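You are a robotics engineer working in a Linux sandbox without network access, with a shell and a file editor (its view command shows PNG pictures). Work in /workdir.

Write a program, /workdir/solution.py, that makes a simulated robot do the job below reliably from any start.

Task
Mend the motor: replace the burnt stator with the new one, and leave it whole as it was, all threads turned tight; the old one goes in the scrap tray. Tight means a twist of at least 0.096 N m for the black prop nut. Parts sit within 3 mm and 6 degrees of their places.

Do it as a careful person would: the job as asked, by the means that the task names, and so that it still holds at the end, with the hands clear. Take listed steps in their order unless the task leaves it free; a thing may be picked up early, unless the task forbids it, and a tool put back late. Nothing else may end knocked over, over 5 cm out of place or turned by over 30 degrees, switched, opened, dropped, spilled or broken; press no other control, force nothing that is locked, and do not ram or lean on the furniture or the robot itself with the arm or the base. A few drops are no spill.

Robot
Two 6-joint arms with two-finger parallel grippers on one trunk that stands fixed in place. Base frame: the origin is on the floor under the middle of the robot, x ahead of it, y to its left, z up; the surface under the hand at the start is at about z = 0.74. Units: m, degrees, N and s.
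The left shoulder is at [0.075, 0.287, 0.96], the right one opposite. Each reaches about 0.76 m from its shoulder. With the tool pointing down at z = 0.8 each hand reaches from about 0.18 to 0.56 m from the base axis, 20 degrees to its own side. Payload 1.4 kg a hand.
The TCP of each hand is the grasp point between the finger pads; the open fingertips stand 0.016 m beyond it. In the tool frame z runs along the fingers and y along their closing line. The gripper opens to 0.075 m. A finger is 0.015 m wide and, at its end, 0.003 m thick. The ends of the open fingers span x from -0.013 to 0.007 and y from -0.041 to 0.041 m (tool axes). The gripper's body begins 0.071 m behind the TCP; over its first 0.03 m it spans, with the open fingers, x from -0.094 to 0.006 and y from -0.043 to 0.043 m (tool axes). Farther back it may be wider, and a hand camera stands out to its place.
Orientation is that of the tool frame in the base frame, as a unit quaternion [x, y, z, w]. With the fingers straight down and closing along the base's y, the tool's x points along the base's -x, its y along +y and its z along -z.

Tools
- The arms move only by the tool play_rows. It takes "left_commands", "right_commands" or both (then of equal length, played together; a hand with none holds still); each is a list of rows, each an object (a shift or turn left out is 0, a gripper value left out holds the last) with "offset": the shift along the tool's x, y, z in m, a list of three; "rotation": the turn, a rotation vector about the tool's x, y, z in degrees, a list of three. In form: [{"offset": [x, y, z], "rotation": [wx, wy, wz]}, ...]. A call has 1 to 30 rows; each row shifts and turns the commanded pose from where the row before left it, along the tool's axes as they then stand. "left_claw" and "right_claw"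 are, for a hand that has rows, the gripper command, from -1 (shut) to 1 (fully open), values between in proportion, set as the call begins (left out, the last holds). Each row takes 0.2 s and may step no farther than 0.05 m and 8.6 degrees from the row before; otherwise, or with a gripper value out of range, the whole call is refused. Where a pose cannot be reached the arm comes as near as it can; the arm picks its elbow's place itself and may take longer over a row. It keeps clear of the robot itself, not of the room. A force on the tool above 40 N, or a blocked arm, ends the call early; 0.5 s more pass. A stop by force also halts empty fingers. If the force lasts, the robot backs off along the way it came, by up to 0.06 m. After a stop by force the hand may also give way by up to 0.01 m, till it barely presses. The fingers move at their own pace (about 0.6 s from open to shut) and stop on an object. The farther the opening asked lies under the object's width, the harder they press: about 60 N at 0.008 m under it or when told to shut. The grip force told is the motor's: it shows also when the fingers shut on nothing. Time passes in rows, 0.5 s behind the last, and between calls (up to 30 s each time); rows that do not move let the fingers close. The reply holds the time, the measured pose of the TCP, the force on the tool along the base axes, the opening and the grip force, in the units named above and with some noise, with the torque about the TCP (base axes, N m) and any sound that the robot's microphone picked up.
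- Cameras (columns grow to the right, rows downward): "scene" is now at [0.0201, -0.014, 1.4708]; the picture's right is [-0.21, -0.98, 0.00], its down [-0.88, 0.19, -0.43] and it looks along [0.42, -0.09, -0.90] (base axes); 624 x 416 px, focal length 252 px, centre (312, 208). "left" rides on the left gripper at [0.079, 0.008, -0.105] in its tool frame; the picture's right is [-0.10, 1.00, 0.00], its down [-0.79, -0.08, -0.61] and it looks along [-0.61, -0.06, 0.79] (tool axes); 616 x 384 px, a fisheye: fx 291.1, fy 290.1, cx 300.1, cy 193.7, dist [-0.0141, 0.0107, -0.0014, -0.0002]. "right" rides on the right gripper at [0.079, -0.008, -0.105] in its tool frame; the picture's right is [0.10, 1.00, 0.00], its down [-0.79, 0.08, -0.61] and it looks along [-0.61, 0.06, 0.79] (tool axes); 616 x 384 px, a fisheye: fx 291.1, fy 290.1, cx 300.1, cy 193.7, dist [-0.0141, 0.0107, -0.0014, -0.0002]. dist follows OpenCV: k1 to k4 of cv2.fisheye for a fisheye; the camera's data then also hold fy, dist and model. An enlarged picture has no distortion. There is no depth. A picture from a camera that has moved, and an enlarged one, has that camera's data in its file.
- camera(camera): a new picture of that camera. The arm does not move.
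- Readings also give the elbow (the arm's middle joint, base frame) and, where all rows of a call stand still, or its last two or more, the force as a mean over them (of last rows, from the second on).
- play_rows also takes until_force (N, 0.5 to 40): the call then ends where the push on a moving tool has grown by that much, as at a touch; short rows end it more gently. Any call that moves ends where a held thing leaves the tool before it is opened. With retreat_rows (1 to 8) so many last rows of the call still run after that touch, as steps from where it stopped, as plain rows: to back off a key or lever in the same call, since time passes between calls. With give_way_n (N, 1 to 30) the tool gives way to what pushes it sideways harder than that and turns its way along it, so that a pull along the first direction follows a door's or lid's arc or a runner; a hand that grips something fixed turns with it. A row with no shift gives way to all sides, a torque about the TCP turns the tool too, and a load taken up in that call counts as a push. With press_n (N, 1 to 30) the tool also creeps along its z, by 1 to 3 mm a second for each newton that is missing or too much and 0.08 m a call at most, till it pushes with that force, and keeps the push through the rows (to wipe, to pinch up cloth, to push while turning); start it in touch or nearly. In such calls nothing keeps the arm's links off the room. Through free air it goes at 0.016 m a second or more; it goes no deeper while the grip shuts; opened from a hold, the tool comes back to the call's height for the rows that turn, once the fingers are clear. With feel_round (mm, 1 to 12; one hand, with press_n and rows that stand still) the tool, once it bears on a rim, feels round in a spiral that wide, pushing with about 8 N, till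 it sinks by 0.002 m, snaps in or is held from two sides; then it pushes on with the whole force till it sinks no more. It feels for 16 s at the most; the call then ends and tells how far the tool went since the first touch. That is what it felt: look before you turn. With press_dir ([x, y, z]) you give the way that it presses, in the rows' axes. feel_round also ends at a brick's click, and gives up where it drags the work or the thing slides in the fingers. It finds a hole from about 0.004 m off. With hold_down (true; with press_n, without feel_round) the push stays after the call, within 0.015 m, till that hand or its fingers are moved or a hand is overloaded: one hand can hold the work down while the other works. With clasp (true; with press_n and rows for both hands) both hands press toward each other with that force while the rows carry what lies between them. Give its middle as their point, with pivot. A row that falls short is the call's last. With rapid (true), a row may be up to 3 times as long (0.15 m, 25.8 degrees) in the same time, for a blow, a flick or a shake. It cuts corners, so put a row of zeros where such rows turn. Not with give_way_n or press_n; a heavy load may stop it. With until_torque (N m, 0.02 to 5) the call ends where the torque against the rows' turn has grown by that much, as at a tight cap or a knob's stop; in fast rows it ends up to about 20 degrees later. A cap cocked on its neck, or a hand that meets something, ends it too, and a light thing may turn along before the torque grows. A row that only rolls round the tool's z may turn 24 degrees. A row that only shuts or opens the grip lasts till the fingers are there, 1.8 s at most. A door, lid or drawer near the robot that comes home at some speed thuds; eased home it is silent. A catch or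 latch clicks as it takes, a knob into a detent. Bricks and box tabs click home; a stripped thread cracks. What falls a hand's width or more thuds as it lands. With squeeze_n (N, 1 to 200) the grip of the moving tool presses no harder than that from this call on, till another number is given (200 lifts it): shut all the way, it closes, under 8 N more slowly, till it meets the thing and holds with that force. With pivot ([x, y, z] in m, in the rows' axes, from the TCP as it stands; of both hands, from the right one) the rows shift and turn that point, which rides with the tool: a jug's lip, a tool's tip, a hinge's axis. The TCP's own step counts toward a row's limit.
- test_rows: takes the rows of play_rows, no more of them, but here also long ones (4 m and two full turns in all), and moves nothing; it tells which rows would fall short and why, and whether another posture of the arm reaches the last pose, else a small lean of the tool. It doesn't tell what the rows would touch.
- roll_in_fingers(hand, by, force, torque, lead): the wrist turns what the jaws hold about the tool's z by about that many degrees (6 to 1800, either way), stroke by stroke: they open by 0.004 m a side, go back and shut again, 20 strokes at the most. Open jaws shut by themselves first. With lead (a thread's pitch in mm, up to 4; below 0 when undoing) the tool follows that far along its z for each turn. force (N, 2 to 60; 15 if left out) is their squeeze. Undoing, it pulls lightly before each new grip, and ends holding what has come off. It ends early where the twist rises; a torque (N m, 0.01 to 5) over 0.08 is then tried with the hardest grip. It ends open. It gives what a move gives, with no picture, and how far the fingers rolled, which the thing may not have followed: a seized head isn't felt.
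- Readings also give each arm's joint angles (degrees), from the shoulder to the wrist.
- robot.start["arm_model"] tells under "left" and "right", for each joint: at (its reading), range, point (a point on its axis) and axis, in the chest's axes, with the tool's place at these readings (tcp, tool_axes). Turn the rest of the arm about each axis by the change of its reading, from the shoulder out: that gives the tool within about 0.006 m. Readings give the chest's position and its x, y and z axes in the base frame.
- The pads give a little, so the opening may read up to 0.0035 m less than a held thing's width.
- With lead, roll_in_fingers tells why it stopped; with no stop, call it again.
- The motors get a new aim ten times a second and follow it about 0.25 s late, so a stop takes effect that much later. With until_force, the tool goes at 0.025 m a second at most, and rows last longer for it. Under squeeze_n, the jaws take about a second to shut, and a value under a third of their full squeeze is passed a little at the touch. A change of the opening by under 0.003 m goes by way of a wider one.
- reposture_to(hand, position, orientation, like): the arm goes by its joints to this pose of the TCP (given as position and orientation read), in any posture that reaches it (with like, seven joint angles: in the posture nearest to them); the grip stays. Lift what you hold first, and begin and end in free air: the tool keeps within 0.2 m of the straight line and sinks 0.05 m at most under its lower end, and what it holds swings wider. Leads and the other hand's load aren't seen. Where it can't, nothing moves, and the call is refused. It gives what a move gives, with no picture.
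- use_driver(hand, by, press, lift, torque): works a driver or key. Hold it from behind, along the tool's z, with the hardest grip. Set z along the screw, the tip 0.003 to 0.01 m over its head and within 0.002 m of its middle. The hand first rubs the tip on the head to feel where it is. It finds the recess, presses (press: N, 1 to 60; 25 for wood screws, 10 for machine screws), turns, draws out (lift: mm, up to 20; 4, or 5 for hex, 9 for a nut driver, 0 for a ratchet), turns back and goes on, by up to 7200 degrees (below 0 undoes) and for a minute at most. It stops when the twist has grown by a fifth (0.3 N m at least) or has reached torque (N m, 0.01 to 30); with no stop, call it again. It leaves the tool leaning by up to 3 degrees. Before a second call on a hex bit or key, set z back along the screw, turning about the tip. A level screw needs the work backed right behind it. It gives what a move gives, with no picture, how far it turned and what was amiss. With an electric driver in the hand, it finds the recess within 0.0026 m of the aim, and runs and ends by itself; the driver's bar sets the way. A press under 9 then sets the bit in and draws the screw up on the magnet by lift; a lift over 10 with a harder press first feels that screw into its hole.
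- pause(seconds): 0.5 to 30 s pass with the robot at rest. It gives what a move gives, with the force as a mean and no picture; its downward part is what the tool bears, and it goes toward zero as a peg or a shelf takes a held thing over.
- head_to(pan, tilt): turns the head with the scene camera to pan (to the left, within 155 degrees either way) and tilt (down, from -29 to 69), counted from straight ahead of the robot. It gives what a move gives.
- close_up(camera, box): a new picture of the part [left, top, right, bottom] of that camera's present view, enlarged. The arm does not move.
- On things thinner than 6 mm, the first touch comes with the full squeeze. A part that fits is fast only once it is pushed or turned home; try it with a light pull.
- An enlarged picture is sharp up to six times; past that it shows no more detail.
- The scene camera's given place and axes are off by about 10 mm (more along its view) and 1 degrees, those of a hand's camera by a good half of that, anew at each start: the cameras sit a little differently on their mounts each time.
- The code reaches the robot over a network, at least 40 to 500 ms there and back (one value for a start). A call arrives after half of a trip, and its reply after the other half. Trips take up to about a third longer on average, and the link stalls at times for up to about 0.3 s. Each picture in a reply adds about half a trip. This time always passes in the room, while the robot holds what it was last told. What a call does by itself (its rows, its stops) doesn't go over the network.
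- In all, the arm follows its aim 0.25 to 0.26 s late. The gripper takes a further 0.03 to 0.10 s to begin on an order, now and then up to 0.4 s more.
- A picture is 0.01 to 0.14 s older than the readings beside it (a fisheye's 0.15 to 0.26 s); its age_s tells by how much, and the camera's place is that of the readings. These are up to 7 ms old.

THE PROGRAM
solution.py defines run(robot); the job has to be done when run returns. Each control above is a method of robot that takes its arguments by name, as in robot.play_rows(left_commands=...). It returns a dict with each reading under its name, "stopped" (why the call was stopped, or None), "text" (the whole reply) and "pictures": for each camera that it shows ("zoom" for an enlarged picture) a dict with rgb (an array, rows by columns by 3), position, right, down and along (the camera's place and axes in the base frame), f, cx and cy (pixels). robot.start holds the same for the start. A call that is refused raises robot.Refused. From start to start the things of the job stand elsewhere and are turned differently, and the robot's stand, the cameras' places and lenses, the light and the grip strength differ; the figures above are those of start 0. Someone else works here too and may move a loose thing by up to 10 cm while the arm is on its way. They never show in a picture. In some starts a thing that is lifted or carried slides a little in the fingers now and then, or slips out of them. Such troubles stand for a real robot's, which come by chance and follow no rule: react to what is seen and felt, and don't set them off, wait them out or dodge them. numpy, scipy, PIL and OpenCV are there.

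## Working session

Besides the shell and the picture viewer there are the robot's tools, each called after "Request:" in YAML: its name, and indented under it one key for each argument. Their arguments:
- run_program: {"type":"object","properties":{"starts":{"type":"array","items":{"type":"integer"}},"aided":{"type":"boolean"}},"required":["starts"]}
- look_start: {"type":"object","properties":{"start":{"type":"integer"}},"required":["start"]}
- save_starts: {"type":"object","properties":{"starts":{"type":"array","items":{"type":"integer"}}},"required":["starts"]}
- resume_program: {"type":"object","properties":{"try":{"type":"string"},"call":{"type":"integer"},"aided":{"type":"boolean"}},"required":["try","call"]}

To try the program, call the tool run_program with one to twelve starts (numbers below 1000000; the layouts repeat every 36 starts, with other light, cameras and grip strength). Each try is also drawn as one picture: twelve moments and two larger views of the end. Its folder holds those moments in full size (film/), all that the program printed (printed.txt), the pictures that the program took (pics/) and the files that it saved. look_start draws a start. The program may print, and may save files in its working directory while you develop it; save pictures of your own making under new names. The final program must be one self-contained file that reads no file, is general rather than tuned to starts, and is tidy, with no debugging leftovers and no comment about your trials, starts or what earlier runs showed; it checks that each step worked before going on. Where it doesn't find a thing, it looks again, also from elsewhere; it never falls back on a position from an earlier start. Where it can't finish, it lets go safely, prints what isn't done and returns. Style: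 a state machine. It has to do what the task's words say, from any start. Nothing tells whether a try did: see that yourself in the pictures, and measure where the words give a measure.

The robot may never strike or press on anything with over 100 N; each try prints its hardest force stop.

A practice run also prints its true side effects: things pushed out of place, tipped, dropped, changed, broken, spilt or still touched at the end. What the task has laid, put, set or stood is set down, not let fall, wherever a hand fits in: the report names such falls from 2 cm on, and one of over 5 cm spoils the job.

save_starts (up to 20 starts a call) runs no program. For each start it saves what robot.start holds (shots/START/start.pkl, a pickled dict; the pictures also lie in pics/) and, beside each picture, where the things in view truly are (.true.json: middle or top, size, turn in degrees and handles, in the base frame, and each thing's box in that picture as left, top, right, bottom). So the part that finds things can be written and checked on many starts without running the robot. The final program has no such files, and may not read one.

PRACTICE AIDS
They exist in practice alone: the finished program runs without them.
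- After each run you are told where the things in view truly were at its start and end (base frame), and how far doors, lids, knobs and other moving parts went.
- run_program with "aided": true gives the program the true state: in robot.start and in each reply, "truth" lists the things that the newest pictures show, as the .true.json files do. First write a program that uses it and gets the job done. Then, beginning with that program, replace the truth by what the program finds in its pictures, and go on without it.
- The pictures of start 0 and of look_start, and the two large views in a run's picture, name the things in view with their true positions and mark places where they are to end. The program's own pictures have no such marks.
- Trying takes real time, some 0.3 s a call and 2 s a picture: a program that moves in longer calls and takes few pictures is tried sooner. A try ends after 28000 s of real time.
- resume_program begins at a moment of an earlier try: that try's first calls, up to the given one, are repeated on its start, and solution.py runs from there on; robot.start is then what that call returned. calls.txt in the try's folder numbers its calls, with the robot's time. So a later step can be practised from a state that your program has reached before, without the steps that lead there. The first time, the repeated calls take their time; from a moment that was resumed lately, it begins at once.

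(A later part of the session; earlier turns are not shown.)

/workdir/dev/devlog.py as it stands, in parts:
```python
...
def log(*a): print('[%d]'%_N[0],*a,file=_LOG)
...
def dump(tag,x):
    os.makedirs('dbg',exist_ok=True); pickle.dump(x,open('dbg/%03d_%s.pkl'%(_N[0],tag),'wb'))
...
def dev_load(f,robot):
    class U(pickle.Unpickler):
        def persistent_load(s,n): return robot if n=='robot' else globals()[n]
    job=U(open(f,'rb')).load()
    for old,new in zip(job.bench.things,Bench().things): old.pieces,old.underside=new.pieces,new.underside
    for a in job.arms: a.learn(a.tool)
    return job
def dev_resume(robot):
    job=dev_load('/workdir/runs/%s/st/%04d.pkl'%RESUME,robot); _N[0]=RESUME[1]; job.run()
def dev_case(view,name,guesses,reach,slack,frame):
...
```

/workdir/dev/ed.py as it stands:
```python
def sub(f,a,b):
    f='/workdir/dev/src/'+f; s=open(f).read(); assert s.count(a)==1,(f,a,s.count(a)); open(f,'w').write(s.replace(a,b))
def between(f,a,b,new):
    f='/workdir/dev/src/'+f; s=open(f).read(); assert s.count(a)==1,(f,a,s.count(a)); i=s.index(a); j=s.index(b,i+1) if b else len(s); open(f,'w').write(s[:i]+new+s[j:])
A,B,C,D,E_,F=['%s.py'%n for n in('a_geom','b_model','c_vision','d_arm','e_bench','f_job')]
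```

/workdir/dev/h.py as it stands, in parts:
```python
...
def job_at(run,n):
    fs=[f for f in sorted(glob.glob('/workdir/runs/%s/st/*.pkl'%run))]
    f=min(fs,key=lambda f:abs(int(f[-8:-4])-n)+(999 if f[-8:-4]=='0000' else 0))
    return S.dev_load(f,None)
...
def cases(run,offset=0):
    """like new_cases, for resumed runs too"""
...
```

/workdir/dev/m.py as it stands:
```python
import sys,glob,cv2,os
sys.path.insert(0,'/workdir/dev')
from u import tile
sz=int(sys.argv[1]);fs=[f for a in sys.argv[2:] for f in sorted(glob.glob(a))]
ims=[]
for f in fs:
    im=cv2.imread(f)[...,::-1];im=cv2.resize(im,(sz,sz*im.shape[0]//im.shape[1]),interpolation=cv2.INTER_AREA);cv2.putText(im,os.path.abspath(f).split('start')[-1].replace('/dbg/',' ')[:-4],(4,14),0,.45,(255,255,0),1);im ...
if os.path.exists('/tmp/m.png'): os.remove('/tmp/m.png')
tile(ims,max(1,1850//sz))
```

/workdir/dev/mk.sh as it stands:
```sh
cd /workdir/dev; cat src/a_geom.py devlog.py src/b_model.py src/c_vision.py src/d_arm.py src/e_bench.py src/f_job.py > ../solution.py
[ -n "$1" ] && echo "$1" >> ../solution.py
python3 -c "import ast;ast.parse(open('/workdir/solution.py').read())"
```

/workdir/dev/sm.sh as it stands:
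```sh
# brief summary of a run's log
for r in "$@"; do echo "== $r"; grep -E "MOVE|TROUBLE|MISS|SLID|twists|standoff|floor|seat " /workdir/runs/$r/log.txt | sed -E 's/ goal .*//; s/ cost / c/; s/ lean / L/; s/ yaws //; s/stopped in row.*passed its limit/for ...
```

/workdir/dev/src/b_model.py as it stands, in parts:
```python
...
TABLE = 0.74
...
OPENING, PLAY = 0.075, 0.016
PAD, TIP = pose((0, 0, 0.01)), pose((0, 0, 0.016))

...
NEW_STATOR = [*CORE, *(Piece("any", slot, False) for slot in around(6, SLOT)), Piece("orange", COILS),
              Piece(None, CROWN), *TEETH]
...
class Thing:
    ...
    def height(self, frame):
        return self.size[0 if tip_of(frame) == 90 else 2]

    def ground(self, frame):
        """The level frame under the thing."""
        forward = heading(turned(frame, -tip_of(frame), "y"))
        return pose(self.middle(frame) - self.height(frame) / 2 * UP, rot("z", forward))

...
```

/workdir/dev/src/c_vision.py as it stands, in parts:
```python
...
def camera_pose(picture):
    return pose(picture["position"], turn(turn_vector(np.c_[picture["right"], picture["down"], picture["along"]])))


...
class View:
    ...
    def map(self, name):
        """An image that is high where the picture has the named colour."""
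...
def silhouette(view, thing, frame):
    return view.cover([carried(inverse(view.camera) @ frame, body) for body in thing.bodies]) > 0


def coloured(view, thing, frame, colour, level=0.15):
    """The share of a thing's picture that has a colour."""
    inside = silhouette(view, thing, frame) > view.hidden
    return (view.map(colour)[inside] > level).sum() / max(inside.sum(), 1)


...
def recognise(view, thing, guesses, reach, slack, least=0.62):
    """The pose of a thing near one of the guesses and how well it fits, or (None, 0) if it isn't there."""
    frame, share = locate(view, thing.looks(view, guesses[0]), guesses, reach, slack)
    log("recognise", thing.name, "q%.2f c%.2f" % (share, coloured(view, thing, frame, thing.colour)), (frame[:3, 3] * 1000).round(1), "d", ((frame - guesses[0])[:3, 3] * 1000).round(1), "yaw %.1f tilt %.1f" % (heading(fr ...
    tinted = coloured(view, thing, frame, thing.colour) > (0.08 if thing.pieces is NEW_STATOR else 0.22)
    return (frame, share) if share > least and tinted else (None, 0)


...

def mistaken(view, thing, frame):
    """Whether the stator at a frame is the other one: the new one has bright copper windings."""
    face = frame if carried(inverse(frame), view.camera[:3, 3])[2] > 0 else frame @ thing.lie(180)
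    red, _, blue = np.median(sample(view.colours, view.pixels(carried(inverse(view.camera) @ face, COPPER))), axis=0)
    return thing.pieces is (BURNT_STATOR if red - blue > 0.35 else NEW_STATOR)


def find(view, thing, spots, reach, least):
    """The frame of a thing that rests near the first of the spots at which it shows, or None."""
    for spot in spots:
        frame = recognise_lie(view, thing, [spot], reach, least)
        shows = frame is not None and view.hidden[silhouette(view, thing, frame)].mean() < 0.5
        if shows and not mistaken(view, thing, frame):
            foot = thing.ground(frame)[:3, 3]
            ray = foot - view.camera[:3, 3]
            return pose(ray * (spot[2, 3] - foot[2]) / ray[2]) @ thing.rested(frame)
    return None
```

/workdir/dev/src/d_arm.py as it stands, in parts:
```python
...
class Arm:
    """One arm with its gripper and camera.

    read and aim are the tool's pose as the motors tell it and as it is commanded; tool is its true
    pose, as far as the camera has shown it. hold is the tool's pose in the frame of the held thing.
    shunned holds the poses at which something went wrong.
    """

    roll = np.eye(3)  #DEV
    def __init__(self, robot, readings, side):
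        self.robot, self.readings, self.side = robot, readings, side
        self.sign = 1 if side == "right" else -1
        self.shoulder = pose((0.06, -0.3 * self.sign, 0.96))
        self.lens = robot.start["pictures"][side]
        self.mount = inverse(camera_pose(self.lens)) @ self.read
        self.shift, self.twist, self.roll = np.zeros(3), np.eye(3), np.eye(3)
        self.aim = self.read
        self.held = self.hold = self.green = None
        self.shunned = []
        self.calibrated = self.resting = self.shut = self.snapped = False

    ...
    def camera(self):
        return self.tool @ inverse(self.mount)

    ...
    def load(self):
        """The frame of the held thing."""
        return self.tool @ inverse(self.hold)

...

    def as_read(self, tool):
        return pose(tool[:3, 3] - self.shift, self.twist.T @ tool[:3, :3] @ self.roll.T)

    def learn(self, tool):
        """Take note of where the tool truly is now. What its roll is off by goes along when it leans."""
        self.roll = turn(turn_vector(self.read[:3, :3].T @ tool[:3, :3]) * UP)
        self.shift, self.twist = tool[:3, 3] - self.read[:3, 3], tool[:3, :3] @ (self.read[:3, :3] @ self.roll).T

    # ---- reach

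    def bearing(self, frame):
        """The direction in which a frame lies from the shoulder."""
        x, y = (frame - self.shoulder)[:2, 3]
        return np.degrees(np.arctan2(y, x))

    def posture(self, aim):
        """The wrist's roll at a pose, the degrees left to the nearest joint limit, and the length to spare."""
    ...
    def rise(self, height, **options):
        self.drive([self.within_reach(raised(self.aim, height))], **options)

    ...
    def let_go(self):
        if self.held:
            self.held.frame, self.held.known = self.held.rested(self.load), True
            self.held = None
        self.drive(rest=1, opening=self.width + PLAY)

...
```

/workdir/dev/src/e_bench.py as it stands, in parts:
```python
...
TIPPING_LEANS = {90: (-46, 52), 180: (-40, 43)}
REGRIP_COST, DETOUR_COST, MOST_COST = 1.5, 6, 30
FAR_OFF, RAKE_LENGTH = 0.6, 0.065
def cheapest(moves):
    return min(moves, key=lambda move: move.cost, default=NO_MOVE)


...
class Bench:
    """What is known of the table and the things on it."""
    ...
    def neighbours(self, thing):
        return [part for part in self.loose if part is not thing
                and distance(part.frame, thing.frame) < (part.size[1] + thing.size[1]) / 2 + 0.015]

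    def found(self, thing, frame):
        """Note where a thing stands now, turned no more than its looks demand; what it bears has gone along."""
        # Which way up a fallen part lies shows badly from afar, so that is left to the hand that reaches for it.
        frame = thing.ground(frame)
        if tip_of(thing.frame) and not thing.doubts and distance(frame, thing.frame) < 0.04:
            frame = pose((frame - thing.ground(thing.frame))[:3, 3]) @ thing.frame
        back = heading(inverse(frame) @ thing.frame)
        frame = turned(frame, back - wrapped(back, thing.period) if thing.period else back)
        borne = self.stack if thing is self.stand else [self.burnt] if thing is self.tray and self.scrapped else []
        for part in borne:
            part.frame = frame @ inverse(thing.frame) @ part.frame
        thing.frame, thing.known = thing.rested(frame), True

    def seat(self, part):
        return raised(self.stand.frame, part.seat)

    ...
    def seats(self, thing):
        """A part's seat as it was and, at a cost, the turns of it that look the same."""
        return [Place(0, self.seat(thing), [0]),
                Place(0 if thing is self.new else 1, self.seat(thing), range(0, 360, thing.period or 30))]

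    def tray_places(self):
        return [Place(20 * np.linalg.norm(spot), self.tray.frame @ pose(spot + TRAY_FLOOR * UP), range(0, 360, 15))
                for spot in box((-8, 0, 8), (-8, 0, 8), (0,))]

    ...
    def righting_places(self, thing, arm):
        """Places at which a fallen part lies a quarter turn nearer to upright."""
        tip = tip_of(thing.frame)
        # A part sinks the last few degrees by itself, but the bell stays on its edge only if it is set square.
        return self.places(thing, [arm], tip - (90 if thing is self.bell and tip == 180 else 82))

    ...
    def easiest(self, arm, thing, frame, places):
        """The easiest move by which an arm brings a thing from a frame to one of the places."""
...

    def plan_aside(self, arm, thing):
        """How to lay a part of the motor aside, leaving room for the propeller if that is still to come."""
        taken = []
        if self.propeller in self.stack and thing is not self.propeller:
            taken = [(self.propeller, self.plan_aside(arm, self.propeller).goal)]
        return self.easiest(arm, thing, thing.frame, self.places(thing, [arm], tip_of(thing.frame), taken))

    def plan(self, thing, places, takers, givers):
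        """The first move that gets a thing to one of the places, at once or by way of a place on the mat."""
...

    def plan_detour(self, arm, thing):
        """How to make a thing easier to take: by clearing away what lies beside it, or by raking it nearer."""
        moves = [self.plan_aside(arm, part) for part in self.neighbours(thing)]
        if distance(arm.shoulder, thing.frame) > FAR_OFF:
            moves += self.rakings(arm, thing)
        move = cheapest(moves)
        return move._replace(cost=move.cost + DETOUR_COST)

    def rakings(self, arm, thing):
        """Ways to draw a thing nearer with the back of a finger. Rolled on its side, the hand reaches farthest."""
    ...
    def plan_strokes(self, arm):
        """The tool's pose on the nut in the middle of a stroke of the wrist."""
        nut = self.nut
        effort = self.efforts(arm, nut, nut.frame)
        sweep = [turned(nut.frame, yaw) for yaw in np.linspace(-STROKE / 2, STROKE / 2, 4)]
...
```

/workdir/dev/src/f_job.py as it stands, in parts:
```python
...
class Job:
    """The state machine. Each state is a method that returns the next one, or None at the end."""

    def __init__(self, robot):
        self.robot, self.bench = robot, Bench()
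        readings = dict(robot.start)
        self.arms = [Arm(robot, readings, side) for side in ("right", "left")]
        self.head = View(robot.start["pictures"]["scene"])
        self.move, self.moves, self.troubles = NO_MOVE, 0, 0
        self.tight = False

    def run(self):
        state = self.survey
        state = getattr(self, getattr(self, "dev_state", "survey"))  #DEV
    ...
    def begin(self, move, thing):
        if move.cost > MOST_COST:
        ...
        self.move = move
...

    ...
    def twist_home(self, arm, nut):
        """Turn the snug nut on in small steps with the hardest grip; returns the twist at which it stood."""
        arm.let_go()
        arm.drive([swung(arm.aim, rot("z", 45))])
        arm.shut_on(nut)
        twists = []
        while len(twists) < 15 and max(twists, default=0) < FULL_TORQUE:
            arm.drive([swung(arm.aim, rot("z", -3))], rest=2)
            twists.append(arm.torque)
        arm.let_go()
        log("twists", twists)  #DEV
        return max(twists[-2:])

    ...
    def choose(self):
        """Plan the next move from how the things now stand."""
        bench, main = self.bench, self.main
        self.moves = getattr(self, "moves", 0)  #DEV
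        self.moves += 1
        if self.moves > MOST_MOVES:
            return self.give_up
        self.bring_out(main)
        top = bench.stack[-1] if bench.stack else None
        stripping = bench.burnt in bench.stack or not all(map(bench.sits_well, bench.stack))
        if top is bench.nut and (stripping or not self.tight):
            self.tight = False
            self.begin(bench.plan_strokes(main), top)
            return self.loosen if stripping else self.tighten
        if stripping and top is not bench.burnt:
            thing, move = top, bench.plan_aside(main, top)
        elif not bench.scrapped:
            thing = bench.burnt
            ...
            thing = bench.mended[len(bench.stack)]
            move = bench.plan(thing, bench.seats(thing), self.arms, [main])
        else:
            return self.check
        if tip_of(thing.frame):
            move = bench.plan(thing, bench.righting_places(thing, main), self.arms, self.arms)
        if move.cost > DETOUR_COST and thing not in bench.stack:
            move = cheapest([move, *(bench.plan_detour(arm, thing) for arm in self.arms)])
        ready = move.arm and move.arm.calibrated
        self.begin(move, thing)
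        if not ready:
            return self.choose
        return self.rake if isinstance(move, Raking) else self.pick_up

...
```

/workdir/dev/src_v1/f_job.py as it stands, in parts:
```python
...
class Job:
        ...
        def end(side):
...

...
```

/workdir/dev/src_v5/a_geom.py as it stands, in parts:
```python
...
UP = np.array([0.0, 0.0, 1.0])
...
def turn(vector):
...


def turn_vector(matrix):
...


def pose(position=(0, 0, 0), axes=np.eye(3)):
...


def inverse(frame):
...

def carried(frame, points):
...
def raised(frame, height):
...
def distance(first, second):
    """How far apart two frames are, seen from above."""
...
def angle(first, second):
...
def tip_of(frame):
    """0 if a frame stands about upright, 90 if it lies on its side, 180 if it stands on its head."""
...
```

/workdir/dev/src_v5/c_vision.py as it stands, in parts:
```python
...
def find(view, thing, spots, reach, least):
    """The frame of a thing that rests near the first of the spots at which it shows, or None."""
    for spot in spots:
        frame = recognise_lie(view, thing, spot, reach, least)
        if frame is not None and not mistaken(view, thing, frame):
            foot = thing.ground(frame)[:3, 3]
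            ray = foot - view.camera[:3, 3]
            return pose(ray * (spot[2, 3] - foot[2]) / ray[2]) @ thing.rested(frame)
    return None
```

```bash
cd /workdir/dev; sh sm.sh 055_start78 | cut -c1-170; grep -E "TRUTH.*(nut|propeller)|hold" ../runs/055_start78/log.txt | awk '{k=$NF" "$3" "$4; if (k!=p) print; p=k}' | cut -c1-100 | head -40; ls ../runs/055_start78/dbg | tr '\n' ' '
```

```text
== 055_start78

[593] MOVE prop nut right c0.38 L5[27, 81];
[595] TROUBLE the prop nut doesn't lie the way it seemed to;
[597] MOVE prop nut right c3.29 L43 tip 180>98[42, 75]; floor -0.9; SLID; floor 23.4;
[628] MOVE prop nut right c3.35 L44 tip 90>8[75, 105]; floor -0.8; SLID; floor 9.4;
[671] TROUBLE the prop nut doesn't show where it was;
[674] MOVE prop nut right c0.24 L5[0, 81];
[676] TROUBLE the prop nut doesn't show where it was;
[680] MOVE prop nut right c6.71 L-30[135, 75];
[682] TROUBLE the prop nut doesn't show where it was;
[684] TROUBLE the prop nut doesn't show where it was;
[686] MOVE prop nut left c7.38 L0[-166, -166];
[691] TROUBLE something is in the way of the left hand;
[694] MOVE prop nut right c6.12 L-0[112, 111]; floor 15.7;
[699] TROUBLE the fingers met something on their way down beside the prop nut;
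[701] MOVE prop nut right c13.17 L-20[96, 96]; floor 0.8;
[718] TROUBLE something is in the way of the right hand;
[720] MOVE prop nut left c13.30 L0[-166, -166];
[750] MOVE prop nut right c0.45 L-0[98, 96]; floor -0.1; seat 0.3; standoff 6.1 yaw -0.1;
[789] TROUBLE the propeller doesn't show where it was;
[0]       TRUTH long propeller [0.476, -0.212] [0.816, 0.826] yaw -83.0 tilt 0
[0]       TRUTH black prop nut [0.385, -0.07] [0.74, 0.752] yaw -33.0 tilt 180
[616]       TRUTH black prop nut [0.386, -0.069] [0.763, 0.776] yaw -33.0 tilt 179
[617] hold [0.6 7.8 3.6] [ 89.6  43.  179.9]
[618]       TRUTH black prop nut [0.263, -0.158] [0.785, 0.817] yaw -10.0 tilt 101
[620] hold [0.8 8.1 3.3] [  90.3   44.8 -178.8]
[621]       TRUTH black prop nut [0.266, -0.159] [0.746, 0.778] yaw -10.0 tilt 102
[622]       TRUTH black prop nut [0.265, -0.16] [0.737, 0.769] yaw -10.0 tilt 101
[623]       TRUTH black prop nut [0.266, -0.16] [0.737, 0.769] yaw -11.0 tilt 102
[624]       TRUTH black prop nut [0.269, -0.159] [0.736, 0.769] yaw -14.0 tilt 90
[651] hold [ 0.3 -0.1  8.1] [178.2  46.    0. ]
[652]       TRUTH black prop nut [0.334, -0.131] [0.798, 0.817] yaw -15.0 tilt 12
[654] hold [ 0.3 -0.1  8.1] [178.2  46.    0. ]
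[655]       TRUTH black prop nut [0.334, -0.131] [0.758, 0.777] yaw -15.0 tilt 12
[669]       TRUTH black prop nut [0.334, -0.13] [0.74, 0.752] yaw -15.0 tilt 0
[688]       TRUTH long propeller [0.475, -0.212] [0.797, 0.847] yaw -73.0 tilt 10
[690]       TRUTH long propeller [0.475, -0.212] [0.795, 0.849] yaw -76.0 tilt 11
[691]       TRUTH long propeller [0.475, -0.212] [0.803, 0.841] yaw -73.0 tilt 7
[692]       TRUTH long propeller [0.476, -0.212] [0.816, 0.826] yaw -73.0 tilt 0
[722]       TRUTH long propeller [0.476, -0.212] [0.798, 0.846] yaw -59.0 tilt 10
[724]       TRUTH long propeller [0.475, -0.212] [0.816, 0.826] yaw -49.0 tilt 0
[736]       TRUTH black prop nut [0.386, -0.192] [0.74, 0.753] yaw -22.0 tilt 2
[737]       TRUTH black prop nut [0.386, -0.192] [0.739, 0.755] yaw -22.0 tilt 8
[738]       TRUTH black prop nut [0.386, -0.193] [0.738, 0.757] yaw -21.0 tilt 12
[739]       TRUTH black prop nut [0.386, -0.194] [0.738, 0.759] yaw -20.0 tilt 17
[740]       TRUTH black prop nut [0.386, -0.194] [0.737, 0.76] yaw -20.0 tilt 19
[742]       TRUTH black prop nut [0.386, -0.194] [0.737, 0.759] yaw -20.0 tilt 18
[743]       TRUTH black prop nut [0.386, -0.193] [0.739, 0.756] yaw -22.0 tilt 9
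[744]       TRUTH black prop nut [0.373, -0.144] [0.74, 0.752] yaw -20.0 tilt 0
[766]       TRUTH black prop nut [0.373, -0.144] [0.74, 0.754] yaw -19.0 tilt 3
[768] hold [-0.  -1.5  8.6] [89.5 -0.2  0.2]
[769]       TRUTH black prop nut [0.471, -0.214] [0.876, 0.889] yaw -22.0 tilt 3
[772] hold [-0.  -1.4  8.6] [89.6 -0.2  0.1]
[774]       TRUTH black prop nut [0.476, -0.212] [0.858, 0.872] yaw -21.0 tilt 3
[784]       TRUTH black prop nut [0.475, -0.212] [0.841, 0.853] yaw -21.0 tilt 0
593_chart.pkl 593_prop_nut.jpg 593_spinner.jpg 595_prop_nut.jpg 597_chart.pkl 597_prop_nut.jpg 597_spinner.jpg 599_prop_nut.jpg 607_prop_nut.jpg 611_prop_nut.jpg 617_prop_nut.jpg 620_prop_nut.jpg 626_prop_nut.jpg 628_chart.pkl 628_prop_nut.jpg 628_spinner.jpg 630_prop_nut.jpg 640_prop_nut.jpg 651_prop_nut.jpg 654_prop_nut.jpg 671_prop_nut.jpg 674_chart.pkl 674_prop_nut.jpg 674_spinner.jpg 676_prop_nut.jpg 678_chart.pkl 678_spinner.jpg 680_prop_nut.jpg 682_prop_nut.jpg 684_prop_nut.jpg 684_sight.jpg 686_chart.pkl 686_prop_nut.jpg 686_spinner.jpg 689_prop_nut.jpg 694_chart.pkl 696_prop_nut.jpg 701_chart.pkl 703_prop_nut.jpg 711_prop_nut.jpg 720_chart.pkl 723_prop_nut.jpg 727_prop_nut.jpg 747_prop_nut.jpg 750_chart.pkl 750_prop_nut.jpg 750_spinner.jpg 752_prop_nut.jpg 761_prop_nut.jpg 768_prop_nut.jpg 770_sight.jpg 772_prop_nut.jpg 773_sight.jpg 788_prop_nut.jpg 788_sight.jpg 789_propeller.jpg 789_sight.jpg 
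```

```bash
cd /workdir/dev; grep -E "^\[(671|674|676|678|680|686)\]" ../runs/055_start78/log.txt | grep -vE "recognise.* q0\.[0-7]|STATE" | cut -c1-150 | awk '{if($1==p)n++;else n=0;p=$1; if(n<7)print}'; python3 m.py 450 '../runs/055_start78/dbg/67[146]_prop*.jpg' '../runs/055_start78/dbg/68[06]_prop*.jpg'
```

```text
[671] recognise prop nut q0.95 c0.11 [ 358.9 -150.6  749.2] d [ 0.5 -0.6 -1.8] yaw -75.7 tilt 0.4
[671] recognise prop nut q1.00 c0.11 [ 358.9 -150.6  749.1] d [ 0.5 -0.6 10.2] yaw -75.8 tilt 0.5
[671] TROUBLE the prop nut doesn't show where it was
[674] mat shares {'motor': 0.02, 'scrap': 0.07, 'spinn': 0.0, 'burnt': 0.0, 'prop ': 0.96}
[674] recognise spinner q1.00 c0.79 [417.1 -65.4 739.1] d [ 0.9  0.1 -0.9] yaw 0.0 tilt 0.1
[674] likely prop nut [ 0.34   -0.1375] 0 0.61
[674] recognise prop nut q0.98 c0.51 [ 343.3 -139.2  740.8] d [ 3.3 -1.7  0.8] yaw 0.0 tilt 0.1
[674] recognise prop nut q0.80 c0.39 [ 331.8 -146.2  751.3] d [-2.7 -6.4 -0.7] yaw 36.0 tilt 86.0
[674] recognise prop nut q0.83 c0.52 [ 342.6 -142.7  752.5] d [2.6 0.8 0.5] yaw -84.0 tilt 90.8
[674] recognise prop nut q0.90 c0.54 [ 337.9 -128.5  750.8] d [ 0.2  3.5 -1.2] yaw -64.1 tilt 88.8
[676]       TRUTH black prop nut [0.386, -0.192] [0.74, 0.752] yaw -23.0 tilt 0
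[676] TROUBLE the prop nut doesn't show where it was
[678] mat shares {'motor': 0.02, 'scrap': 0.07, 'spinn': 0.0, 'burnt': 0.0, 'prop ': 1.0}
[678] recognise spinner q1.00 c0.81 [417.2 -65.4 739. ] d [ 0.6 -0.1 -1. ] yaw 0.0 tilt 0.1
[680] likely prop nut [ 0.3925 -0.205 ] 0 0.66
[680] recognise prop nut q0.98 c0.94 [ 394.2 -204.8  740.3] d [1.7 0.2 0.3] yaw 0.0 tilt 0.0
[680] recognise prop nut q0.84 c0.80 [ 382.4 -210.5  748.3] d [-4.6 -3.2 -3.7] yaw 21.5 tilt 82.0
[680] recognise prop nut q0.88 c0.84 [ 384.7 -214.4  748.5] d [-3.5 -5.2 -3.5] yaw 44.3 tilt 82.4
[680] MOVE prop nut right cost 6.71 lean -30 yaws [135, 75] goal [ 0.3275 -0.21    0.74  ] -135
[686] mat shares {'motor': 0.02, 'scrap': 0.07, 'spinn': 0.0, 'burnt': 0.0, 'prop ': 0.36}
[686] recognise spinner q1.00 c0.81 [417.2 -65.4 739. ] d [ 0.5 -0.1 -1. ] yaw 0.0 tilt 0.1
[686] likely prop nut [ 0.3925 -0.2   ] 0 0.76
[686] recognise prop nut q0.96 c0.94 [ 394.4 -201.7  740.7] d [ 1.9 -1.7  0.7] yaw 0.1 tilt 0.0
[686] recognise prop nut q0.84 c0.76 [ 382.4 -207.5  750.6] d [-4.5 -5.2 -1.4] yaw 38.0 tilt 87.2
[686] recognise prop nut q0.83 c0.84 [ 390.3 -212.1  753.7] d [ 0.1 -6.5  1.7] yaw 85.9 tilt 89.6
[686] recognise prop nut q0.85 c0.81 [ 393.4 -188.6  750.8] d [ 0.9  5.4 -1.2] yaw -78.4 tilt 87.1
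```

View /tmp/m.png

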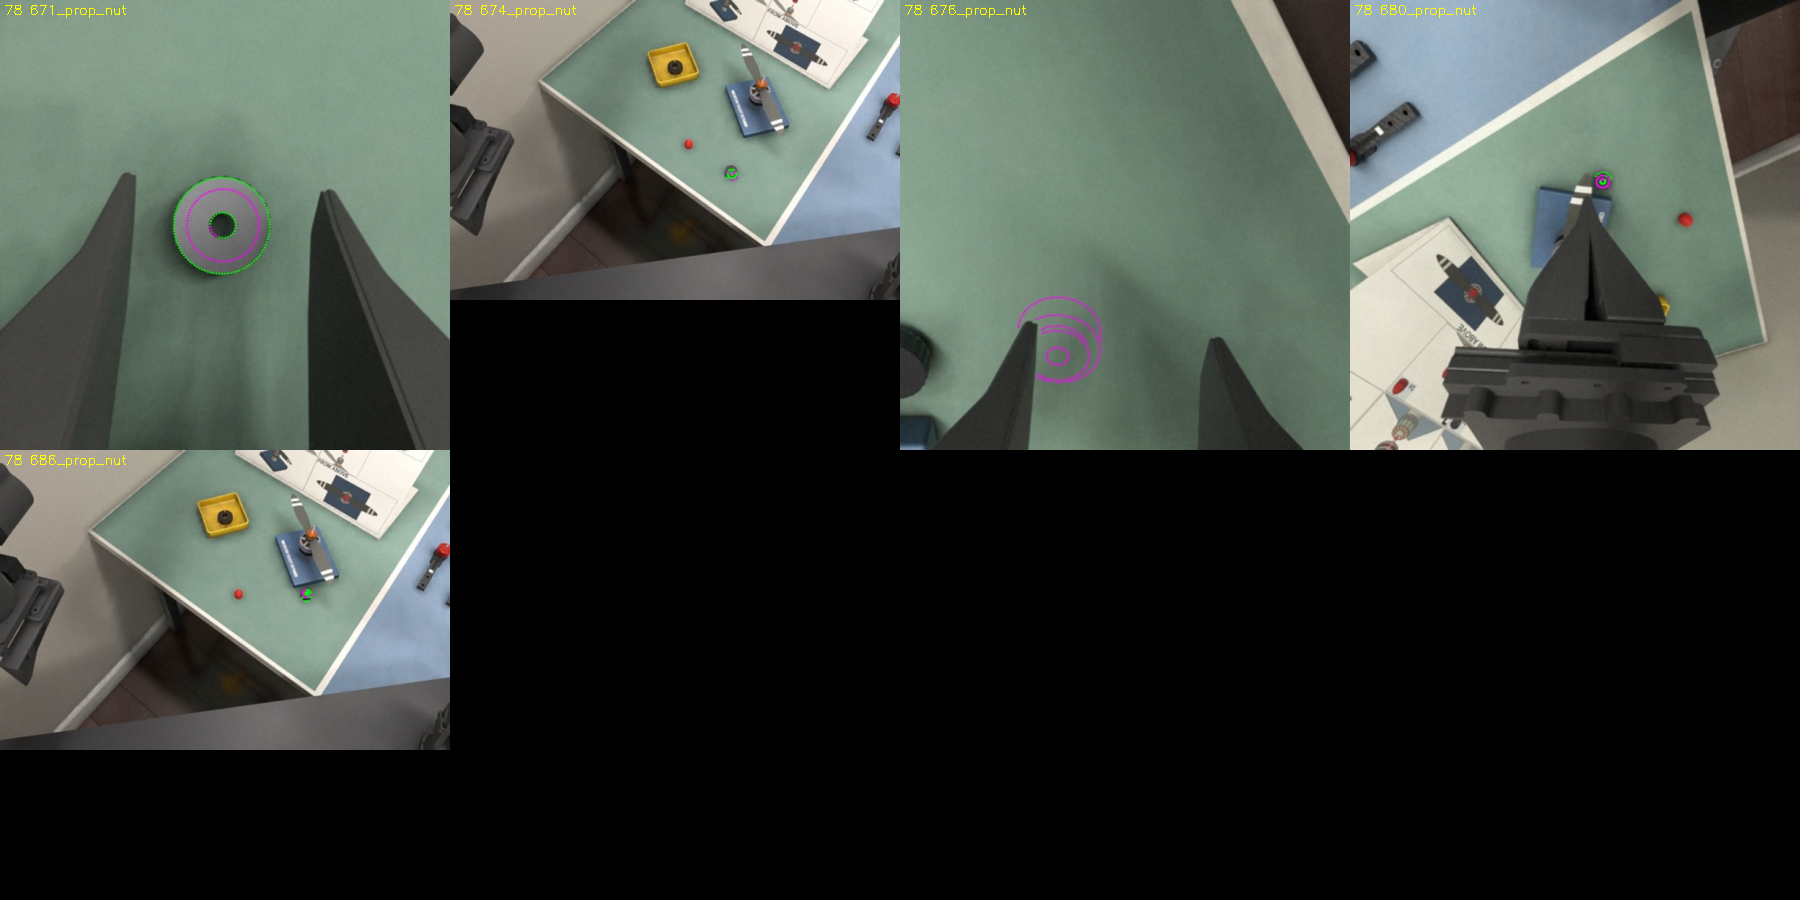

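```bash
cd /workdir/dev; sh mk.sh; cat > s8.py <<'E'
from h import *
from multiprocessing import Pool
cv2.setNumThreads(1)
def one(run):
    out=[]; base='038_start78' if run[1]=='5' else run
    try: j0=S.dev_load('/workdir/runs/%s/st/0000.pkl'%base,None); j=job_at(base,9999)
    except Exception as e: return []
    T={t.name:t for t in Bench().things}; seen=set()
    LL=[l for l in open('/workdir/runs/%s/log.txt'%run) if l.startswith(' .')]
    for n,nm,mk,g,reach,slack,frame in cases(run):
        if n in seen or n<5: continue
        seen.add(n)
        if nm!='sight' and reach!=0.006: continue
        v=mk(); cr=camera_pose(v.picture)
        if cr[2,3]>1.2: continue
        k=0 if [l for l in LL if int(l.split()[0][1:])<n][-1].split()[1]=='r' else 1
        read=cr@j0.arms[k].mount
        if nm=='sight': true=g[0]@inverse(frame)@v.camera@j.arms[k].mount
        else: true=raised(v.camera@j.arms[k].mount,TABLE-T[nm].ground(g[0])[2,3])
        out.append((base,n,k,nm,read,true))
    return out
runs=[os.path.basename(d) for d in sorted(glob.glob('/workdir/runs/03[28]_*'))]+['050_start78','051_start78','055_start78']
R=sum(Pool(2).map(one,runs),[]); pickle.dump(R,open('/workdir/dev/tw.pkl','wb')); print(len(R))
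E
./py s8.py; cat > s9.py <<'E'
from h import *
R=pickle.load(open('/workdir/dev/tw.pkl','rb'))
for piv in [(0,0,0),(0,0,-.1),(-.044,0,-.166),(-.044,0,-.2),(-.044,0,-.24),(-.044,0,-.3)]:
  last={};E=[];S_=[]
  for run,n,k,nm,read,true in R:
    if (run,k) in last:
        r0,t0=last[run,k]
        roll=turn(turn_vector(r0[:3,:3].T@t0[:3,:3])*(0,0,1)); tw=t0[:3,:3]@roll.T@r0[:3,:3].T
        p=read[:3,3]+(t0-r0)[:3,3]-(tw-np.eye(3))@(read-r0)[:3,:3]@piv
        e=1000*(p-true[:3,3]); dl=np.degrees(np.arccos(min(read[:3,2]@r0[:3,2],1)))
        if nm!='sight': E.append((abs(e[2]),dl))
        elif angle(r0,read)>10: S_.append(np.linalg.norm(e))
    if nm=='sight': last[run,k]=(read,true)
  E=np.array(E); st=E[:,1]>20
  print(piv,'floor flat %.1f %.1f steep(%d) %.1f %.1f'%(E[~st,0].mean(),E[~st,0].max(),st.sum(),E[st,0].mean(),E[st,0].max()),'sights %.1f %.1f'%(np.mean(S_),np.max(S_)))
E
./py s9.py
```

```text
1259
(0, 0, 0) floor flat 1.7 8.2 steep(31) 8.4 19.0 sights 3.1 9.0
(0, 0, -0.1) floor flat 1.6 6.2 steep(31) 6.0 13.6 sights 3.1 8.9
(-0.044, 0, -0.166) floor flat 1.7 6.0 steep(31) 3.7 8.5 sights 3.0 8.9
(-0.044, 0, -0.2) floor flat 1.7 6.0 steep(31) 3.0 7.1 sights 3.0 8.9
(-0.044, 0, -0.24) floor flat 1.8 6.1 steep(31) 2.4 7.7 sights 2.9 8.9
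(-0.044, 0, -0.3) floor flat 1.8 6.1 steep(31) 2.6 9.6 sights 3.0 8.9
```

```bash
cd /workdir/dev; sed -i 's|p=read\[:3,3\]+(t0-r0)\[:3,3\]-(tw-np.eye(3))@(read-r0)\[:3,:3\]@piv|p=carried(read,piv)+carried(t0,piv)-carried(r0,piv)-tw@read[:3,:3]@roll@piv|' s9.py; ./py s9.py; cat src/a_geom.py | sed -n 1,60p; grep -n "shift" src/[def]_*.py | cut -c1-140
```

```text
(0, 0, 0) floor flat 1.7 8.2 steep(31) 8.4 19.0 sights 3.1 9.0
(0, 0, -0.1) floor flat 1.6 6.2 steep(31) 6.0 13.6 sights 3.1 8.9
(-0.044, 0, -0.166) floor flat 1.7 6.1 steep(31) 3.7 8.6 sights 1.9 5.7
(-0.044, 0, -0.2) floor flat 1.7 6.1 steep(31) 3.0 7.2 sights 1.9 5.7
(-0.044, 0, -0.24) floor flat 1.8 6.1 steep(31) 2.4 7.7 sights 1.9 5.7
(-0.044, 0, -0.3) floor flat 1.8 6.2 steep(31) 2.5 9.6 sights 1.9 5.7
import contextlib
import itertools
from collections import namedtuple

import cv2
import numpy as np
from scipy.spatial.transform import Rotation

# ---------------------------------------------------------------- geometry

UP = np.array([0.0, 0.0, 1.0])
DOWN = np.diag([-1.0, 1.0, -1.0])


def rot(axis, degrees):
    c, s = np.cos(np.radians(degrees)), np.sin(np.radians(degrees))
    return np.array({"x": [[1, 0, 0], [0, c, -s], [0, s, c]],
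                     "y": [[c, 0, s], [0, 1, 0], [-s, 0, c]],
                     "z": [[c, -s, 0], [s, c, 0], [0, 0, 1]]}[axis])


def turn(vector):
    return Rotation.from_rotvec(vector).as_matrix()


def turn_vector(matrix):
    return Rotation.from_matrix(matrix).as_rotvec()


def pose(position=(0, 0, 0), axes=np.eye(3)):
    out = np.eye(4)
    out[:3, :3], out[:3, 3] = axes, position
    return out


def inverse(frame):
    return np.linalg.inv(frame)


def carried(frame, points):
    return np.asarray(points) @ frame[:3, :3].T + frame[:3, 3]


def nudged(frame, step):
    """The frame shifted by step[:3] and turned by step[3:], in its own axes."""
    return frame @ pose(step[:3], turn(step[3:]))


def raised(frame, height):
    return pose(frame[:3, 3] + height * UP, frame[:3, :3])


def turned(frame, degrees, axis="z"):
    return frame @ pose(axes=rot(axis, degrees))


def distance(first, second):
    """How far apart two frames are, seen from above."""
    return np.linalg.norm(first[:2, 3] - second[:2, 3])

src/d_arm.py:54:        self.shift, self.twist, self.roll = np.zeros(3), np.eye(3), np.eye(3)
src/d_arm.py:69:        return pose(self.read[:3, 3] + self.shift, self.twist @ self.read[:3, :3] @ self.roll)
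src/d_arm.py:98:        return pose(tool[:3, 3] - self.shift, self.twist.T @ tool[:3, :3] @ self.roll.T)
src/d_arm.py:103:        self.shift, self.twist = tool[:3, 3] - self.read[:3, 3], tool[:3, :3] @ (self.read[:3, :3] @ self.roll).T
src/d_arm.py:206:        climb = max(TRAVEL_HEIGHT - self.shift[2] - (aim @ PAD)[2, 3], 0)
src/d_arm.py:306:        frame, share = max((fit(view, guess, drawing, MOUNTED, (10, 5, 3, 2), shift)
src/d_arm.py:307:                            for guess in guesses for _, shift in best_shifts(view, drawing(guess), reach, 2)),
src/e_bench.py:203:        points = np.vstack([self.walls, TRUNK + arm.shift,
```

```bash
cd /workdir/dev; cat > e2.py <<'E'
from ed import *
sub(B,"PAD, TIP = pose((0, 0, 0.01)), pose((0, 0, 0.016))","PAD, TIP, WRIST_JOINT = pose((0, 0, 0.01)), pose((0, 0, 0.016)), pose((-0.044, 0, -0.24))")
sub(D,"        return pose(self.read[:3, 3] + self.shift, self.twist @ self.read[:3, :3] @ self.roll)","        return self.as_true(self.read)")
between(D,"    def as_read(self, tool):","    # ---- reach",'''    def as_true(self, read):
        wrist = read @ WRIST_JOINT
        return pose(wrist[:3, 3] + self.shift, self.twist @ wrist[:3, :3] @ self.roll) @ inverse(WRIST_JOINT)

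    def as_read(self, tool):
        wrist = tool @ WRIST_JOINT
        return pose(wrist[:3, 3] - self.shift, self.twist.T @ wrist[:3, :3] @ self.roll.T) @ inverse(WRIST_JOINT)

    def learn(self, tool):
        """Note where the tool truly is now, as a shift and a twist of the wrist and a roll of its last joint."""
        true, read = tool @ WRIST_JOINT, self.read @ WRIST_JOINT
        self.roll = turn(turn_vector(read[:3, :3].T @ true[:3, :3]) * UP)
        self.shift, self.twist = (true - read)[:3, 3], true[:3, :3] @ (read[:3, :3] @ self.roll).T

''')
sub(D,"TRAVEL_HEIGHT - self.shift[2] - (aim @ PAD)[2, 3]","TRAVEL_HEIGHT - (self.as_true(aim) @ PAD)[2, 3]")
sub(D,"    roll = np.eye(3)  #DEV\n","")
sub(D,"        self.aim = self.read\n        self.held","        self.wristed = True  #DEV\n        self.aim = self.read\n        self.held")
sub(C,'''    tinted = coloured(view, thing, frame, thing.colour) > (0.08 if thing.pieces is NEW_STATOR else 0.22)
    return (frame, share) if share > least and tinted else (None, 0)
''','''    # A glint may outshine the colour, so a very good fit counts without it.
    sure = share > 0.93 or share > least and coloured(view, thing, frame, thing.colour) > 0.08
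    return (frame, share) if sure else (None, 0)
''')
between(C,"def mistaken(view, thing, frame):","    face = ",'''def mistaken(view, thing, frame):
    """Whether too little shows of a thing or its colour, or it is the other stator: new windings are bright."""
    least = 0 if thing.pieces is NEW_STATOR else 0.22
    if view.hidden[silhouette(view, thing, frame)].mean() > 0.5 or coloured(view, thing, frame, thing.colour) < least:
        return True
''')
sub(C,'''        shows = frame is not None and view.hidden[silhouette(view, thing, frame)].mean() < 0.5
        if shows and not mistaken''','''        if frame is not None and not mistaken''')
between(E_,"    def plan_detour(self, arm, thing):","        move = cheapest(moves)",'''    def plan_detour(self, arms, thing):
        """How to make a thing easier to take: by clearing away what lies beside it, or by raking it nearer."""
        moves = [self.plan_aside(arm, part) for arm in arms for part in self.neighbours(thing)]
        if all(distance(arm.shoulder, thing.frame) > FAR_OFF for arm in arms):
            moves += [move for arm in arms for move in self.rakings(arm, thing)]
''')
between(E_,"    def plan_aside(self, arm, thing):","        return self.easiest(",'''    def plan_aside(self, arm, thing):
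        """How to lay a part aside, leaving room for the propeller where that is to go next."""
        taken = []
        if thing is not self.propeller:
            goal = self.plan_aside(arm, self.propeller).goal if self.propeller in self.stack else None
            taken = [(self.propeller, self.seat(self.propeller) if goal is None else goal)]
''')
sub(E_,"    def found(self, thing, frame):",'''    def overhung(self, thing):
        """Whether a loose part lies under or close by the blades of the mounted propeller."""
        blades = carried(self.seat(self.propeller), self.propeller.points)
        return thing in self.loose and np.linalg.norm((blades - thing.frame[:3, 3])[:, :2], axis=1).min() < 0.07

    def found(self, thing, frame):''')
sub(F,"        self.tight = False\n\n    def run","        self.tight, self.cornered = False, None\n\n    def run")
sub(F,'''        self.moves = getattr(self, "moves", 0)  #DEV\n''','')
between(F,"        stripping = bench.burnt in bench.stack or","        ready = move.arm",'''        in_the_way = self.cornered and bench.propeller in bench.stack
        stripping = bench.burnt in bench.stack or in_the_way or not all(map(bench.sits_well, bench.stack))
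        if top is bench.nut and (stripping or not self.tight):
            self.tight = False
            self.begin(bench.plan_strokes(main), top)
            return self.loosen if stripping else self.tighten
        if stripping and top is not bench.burnt:
            thing, move = top, bench.plan_aside(main, top)
        elif not bench.scrapped:
            thing = bench.burnt
            move = bench.plan(thing, bench.tray_places(), [main] if stripping else self.arms, self.arms)
        elif self.cornered:
            thing, move = self.cornered, cheapest(bench.plan_aside(arm, self.cornered) for arm in self.arms)
        elif bench.stack != bench.mended:
            thing = bench.mended[len(bench.stack)]
            move = bench.plan(thing, bench.seats(thing), self.arms, [main])
        else:
            return self.check
        if tip_of(thing.frame):
            move = bench.plan(thing, bench.righting_places(thing, main), self.arms, self.arms)
        if move.cost > DETOUR_COST and thing not in bench.stack:
            move = cheapest([move, bench.plan_detour(self.arms, thing)])
        if move.cost > STRIPPING_COST and bench.propeller in bench.stack and bench.overhung(thing):
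            self.cornered = thing
            return self.choose
''')
sub(F,'''        arm.let_go()
        arm.rise(thing.height(thing.frame) + 0.015, step=0.01)
''','''        arm.let_go()
        if thing is self.cornered:
            self.cornered = None
        arm.rise(thing.height(thing.frame) + 0.015, step=0.01)
''')
sub(F,'''    """The state machine. Each state is a method that returns the next one, or None at the end."""
''','''    """The state machine. Each state is a method that returns the next one, or None at the end.

    tight: whether the nut has been turned tight. cornered: a stray part that can't be had till the propeller is off.
    """
''')
sub(E_,"REGRIP_COST, DETOUR_COST, MOST_COST = 1.5, 6, 30","REGRIP_COST, DETOUR_COST, STRIPPING_COST, MOST_COST = 1.5, 6, 8, 30")
s=open('/workdir/dev/devlog.py').read()
s=s.replace("    for a in job.arms: a.learn(a.tool)\n","""    for a in job.arms:
        if not hasattr(a,'wristed'): a.learn(pose(a.read[:3,3]+a.shift,a.twist@a.read[:3,:3]@getattr(a,'roll',np.eye(3)))); a.wristed=True
    for k,v in dict(moves=0,cornered=None).items(): job.__dict__.setdefault(k,v)
""")
open('/workdir/dev/devlog.py','w').write(s)
E
./py e2.py; sh mk.sh; grep -E "^\[(682|69[46]|699)\]" ../runs/055_start78/log.txt | grep -vE "recognise.* q0\.[0-7]|STATE" | cut -c1-150 | head -20; python3 m.py 600 '../runs/055_start78/dbg/682_prop*.jpg' '../runs/055_start78/dbg/696_prop*.jpg'
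```

```text
[682] recognise prop nut q1.00 c0.09 [ 405.3 -210.4  735. ] d [11.  -5.7 -5. ] yaw -75.6 tilt 0.1
[682] recognise prop nut q1.00 c0.09 [ 405.3 -210.4  734.9] d [11.  -5.7  6.9] yaw -75.5 tilt 0.2
[682] recognise prop nut q1.00 c0.09 [ 405.3 -210.4  735. ] d [ 11.   -5.7 -17. ] yaw -75.6 tilt 0.1
[682] TROUBLE the prop nut doesn't show where it was
[694] mat shares {'motor': 0.02, 'scrap': 0.07, 'spinn': 0.0, 'burnt': 0.0, 'prop ': 0.66}
[694] MOVE prop nut right cost 6.12 lean -0 yaws [112, 111] goal [ 0.4861 -0.2237  0.835 ] 6
[696] recognise prop nut q0.87 c0.63 [ 399.9 -207.9  735. ] d [  0.6 -18.1 -14.3] yaw 6.1 tilt 1.2
[696] recognise prop nut q0.88 c0.63 [ 399.8 -207.8  734.8] d [  0.5 -18.1  -2.5] yaw 6.4 tilt 1.1
[699] floor 15.7
[699] TROUBLE the fingers met something on their way down beside the prop nut
```

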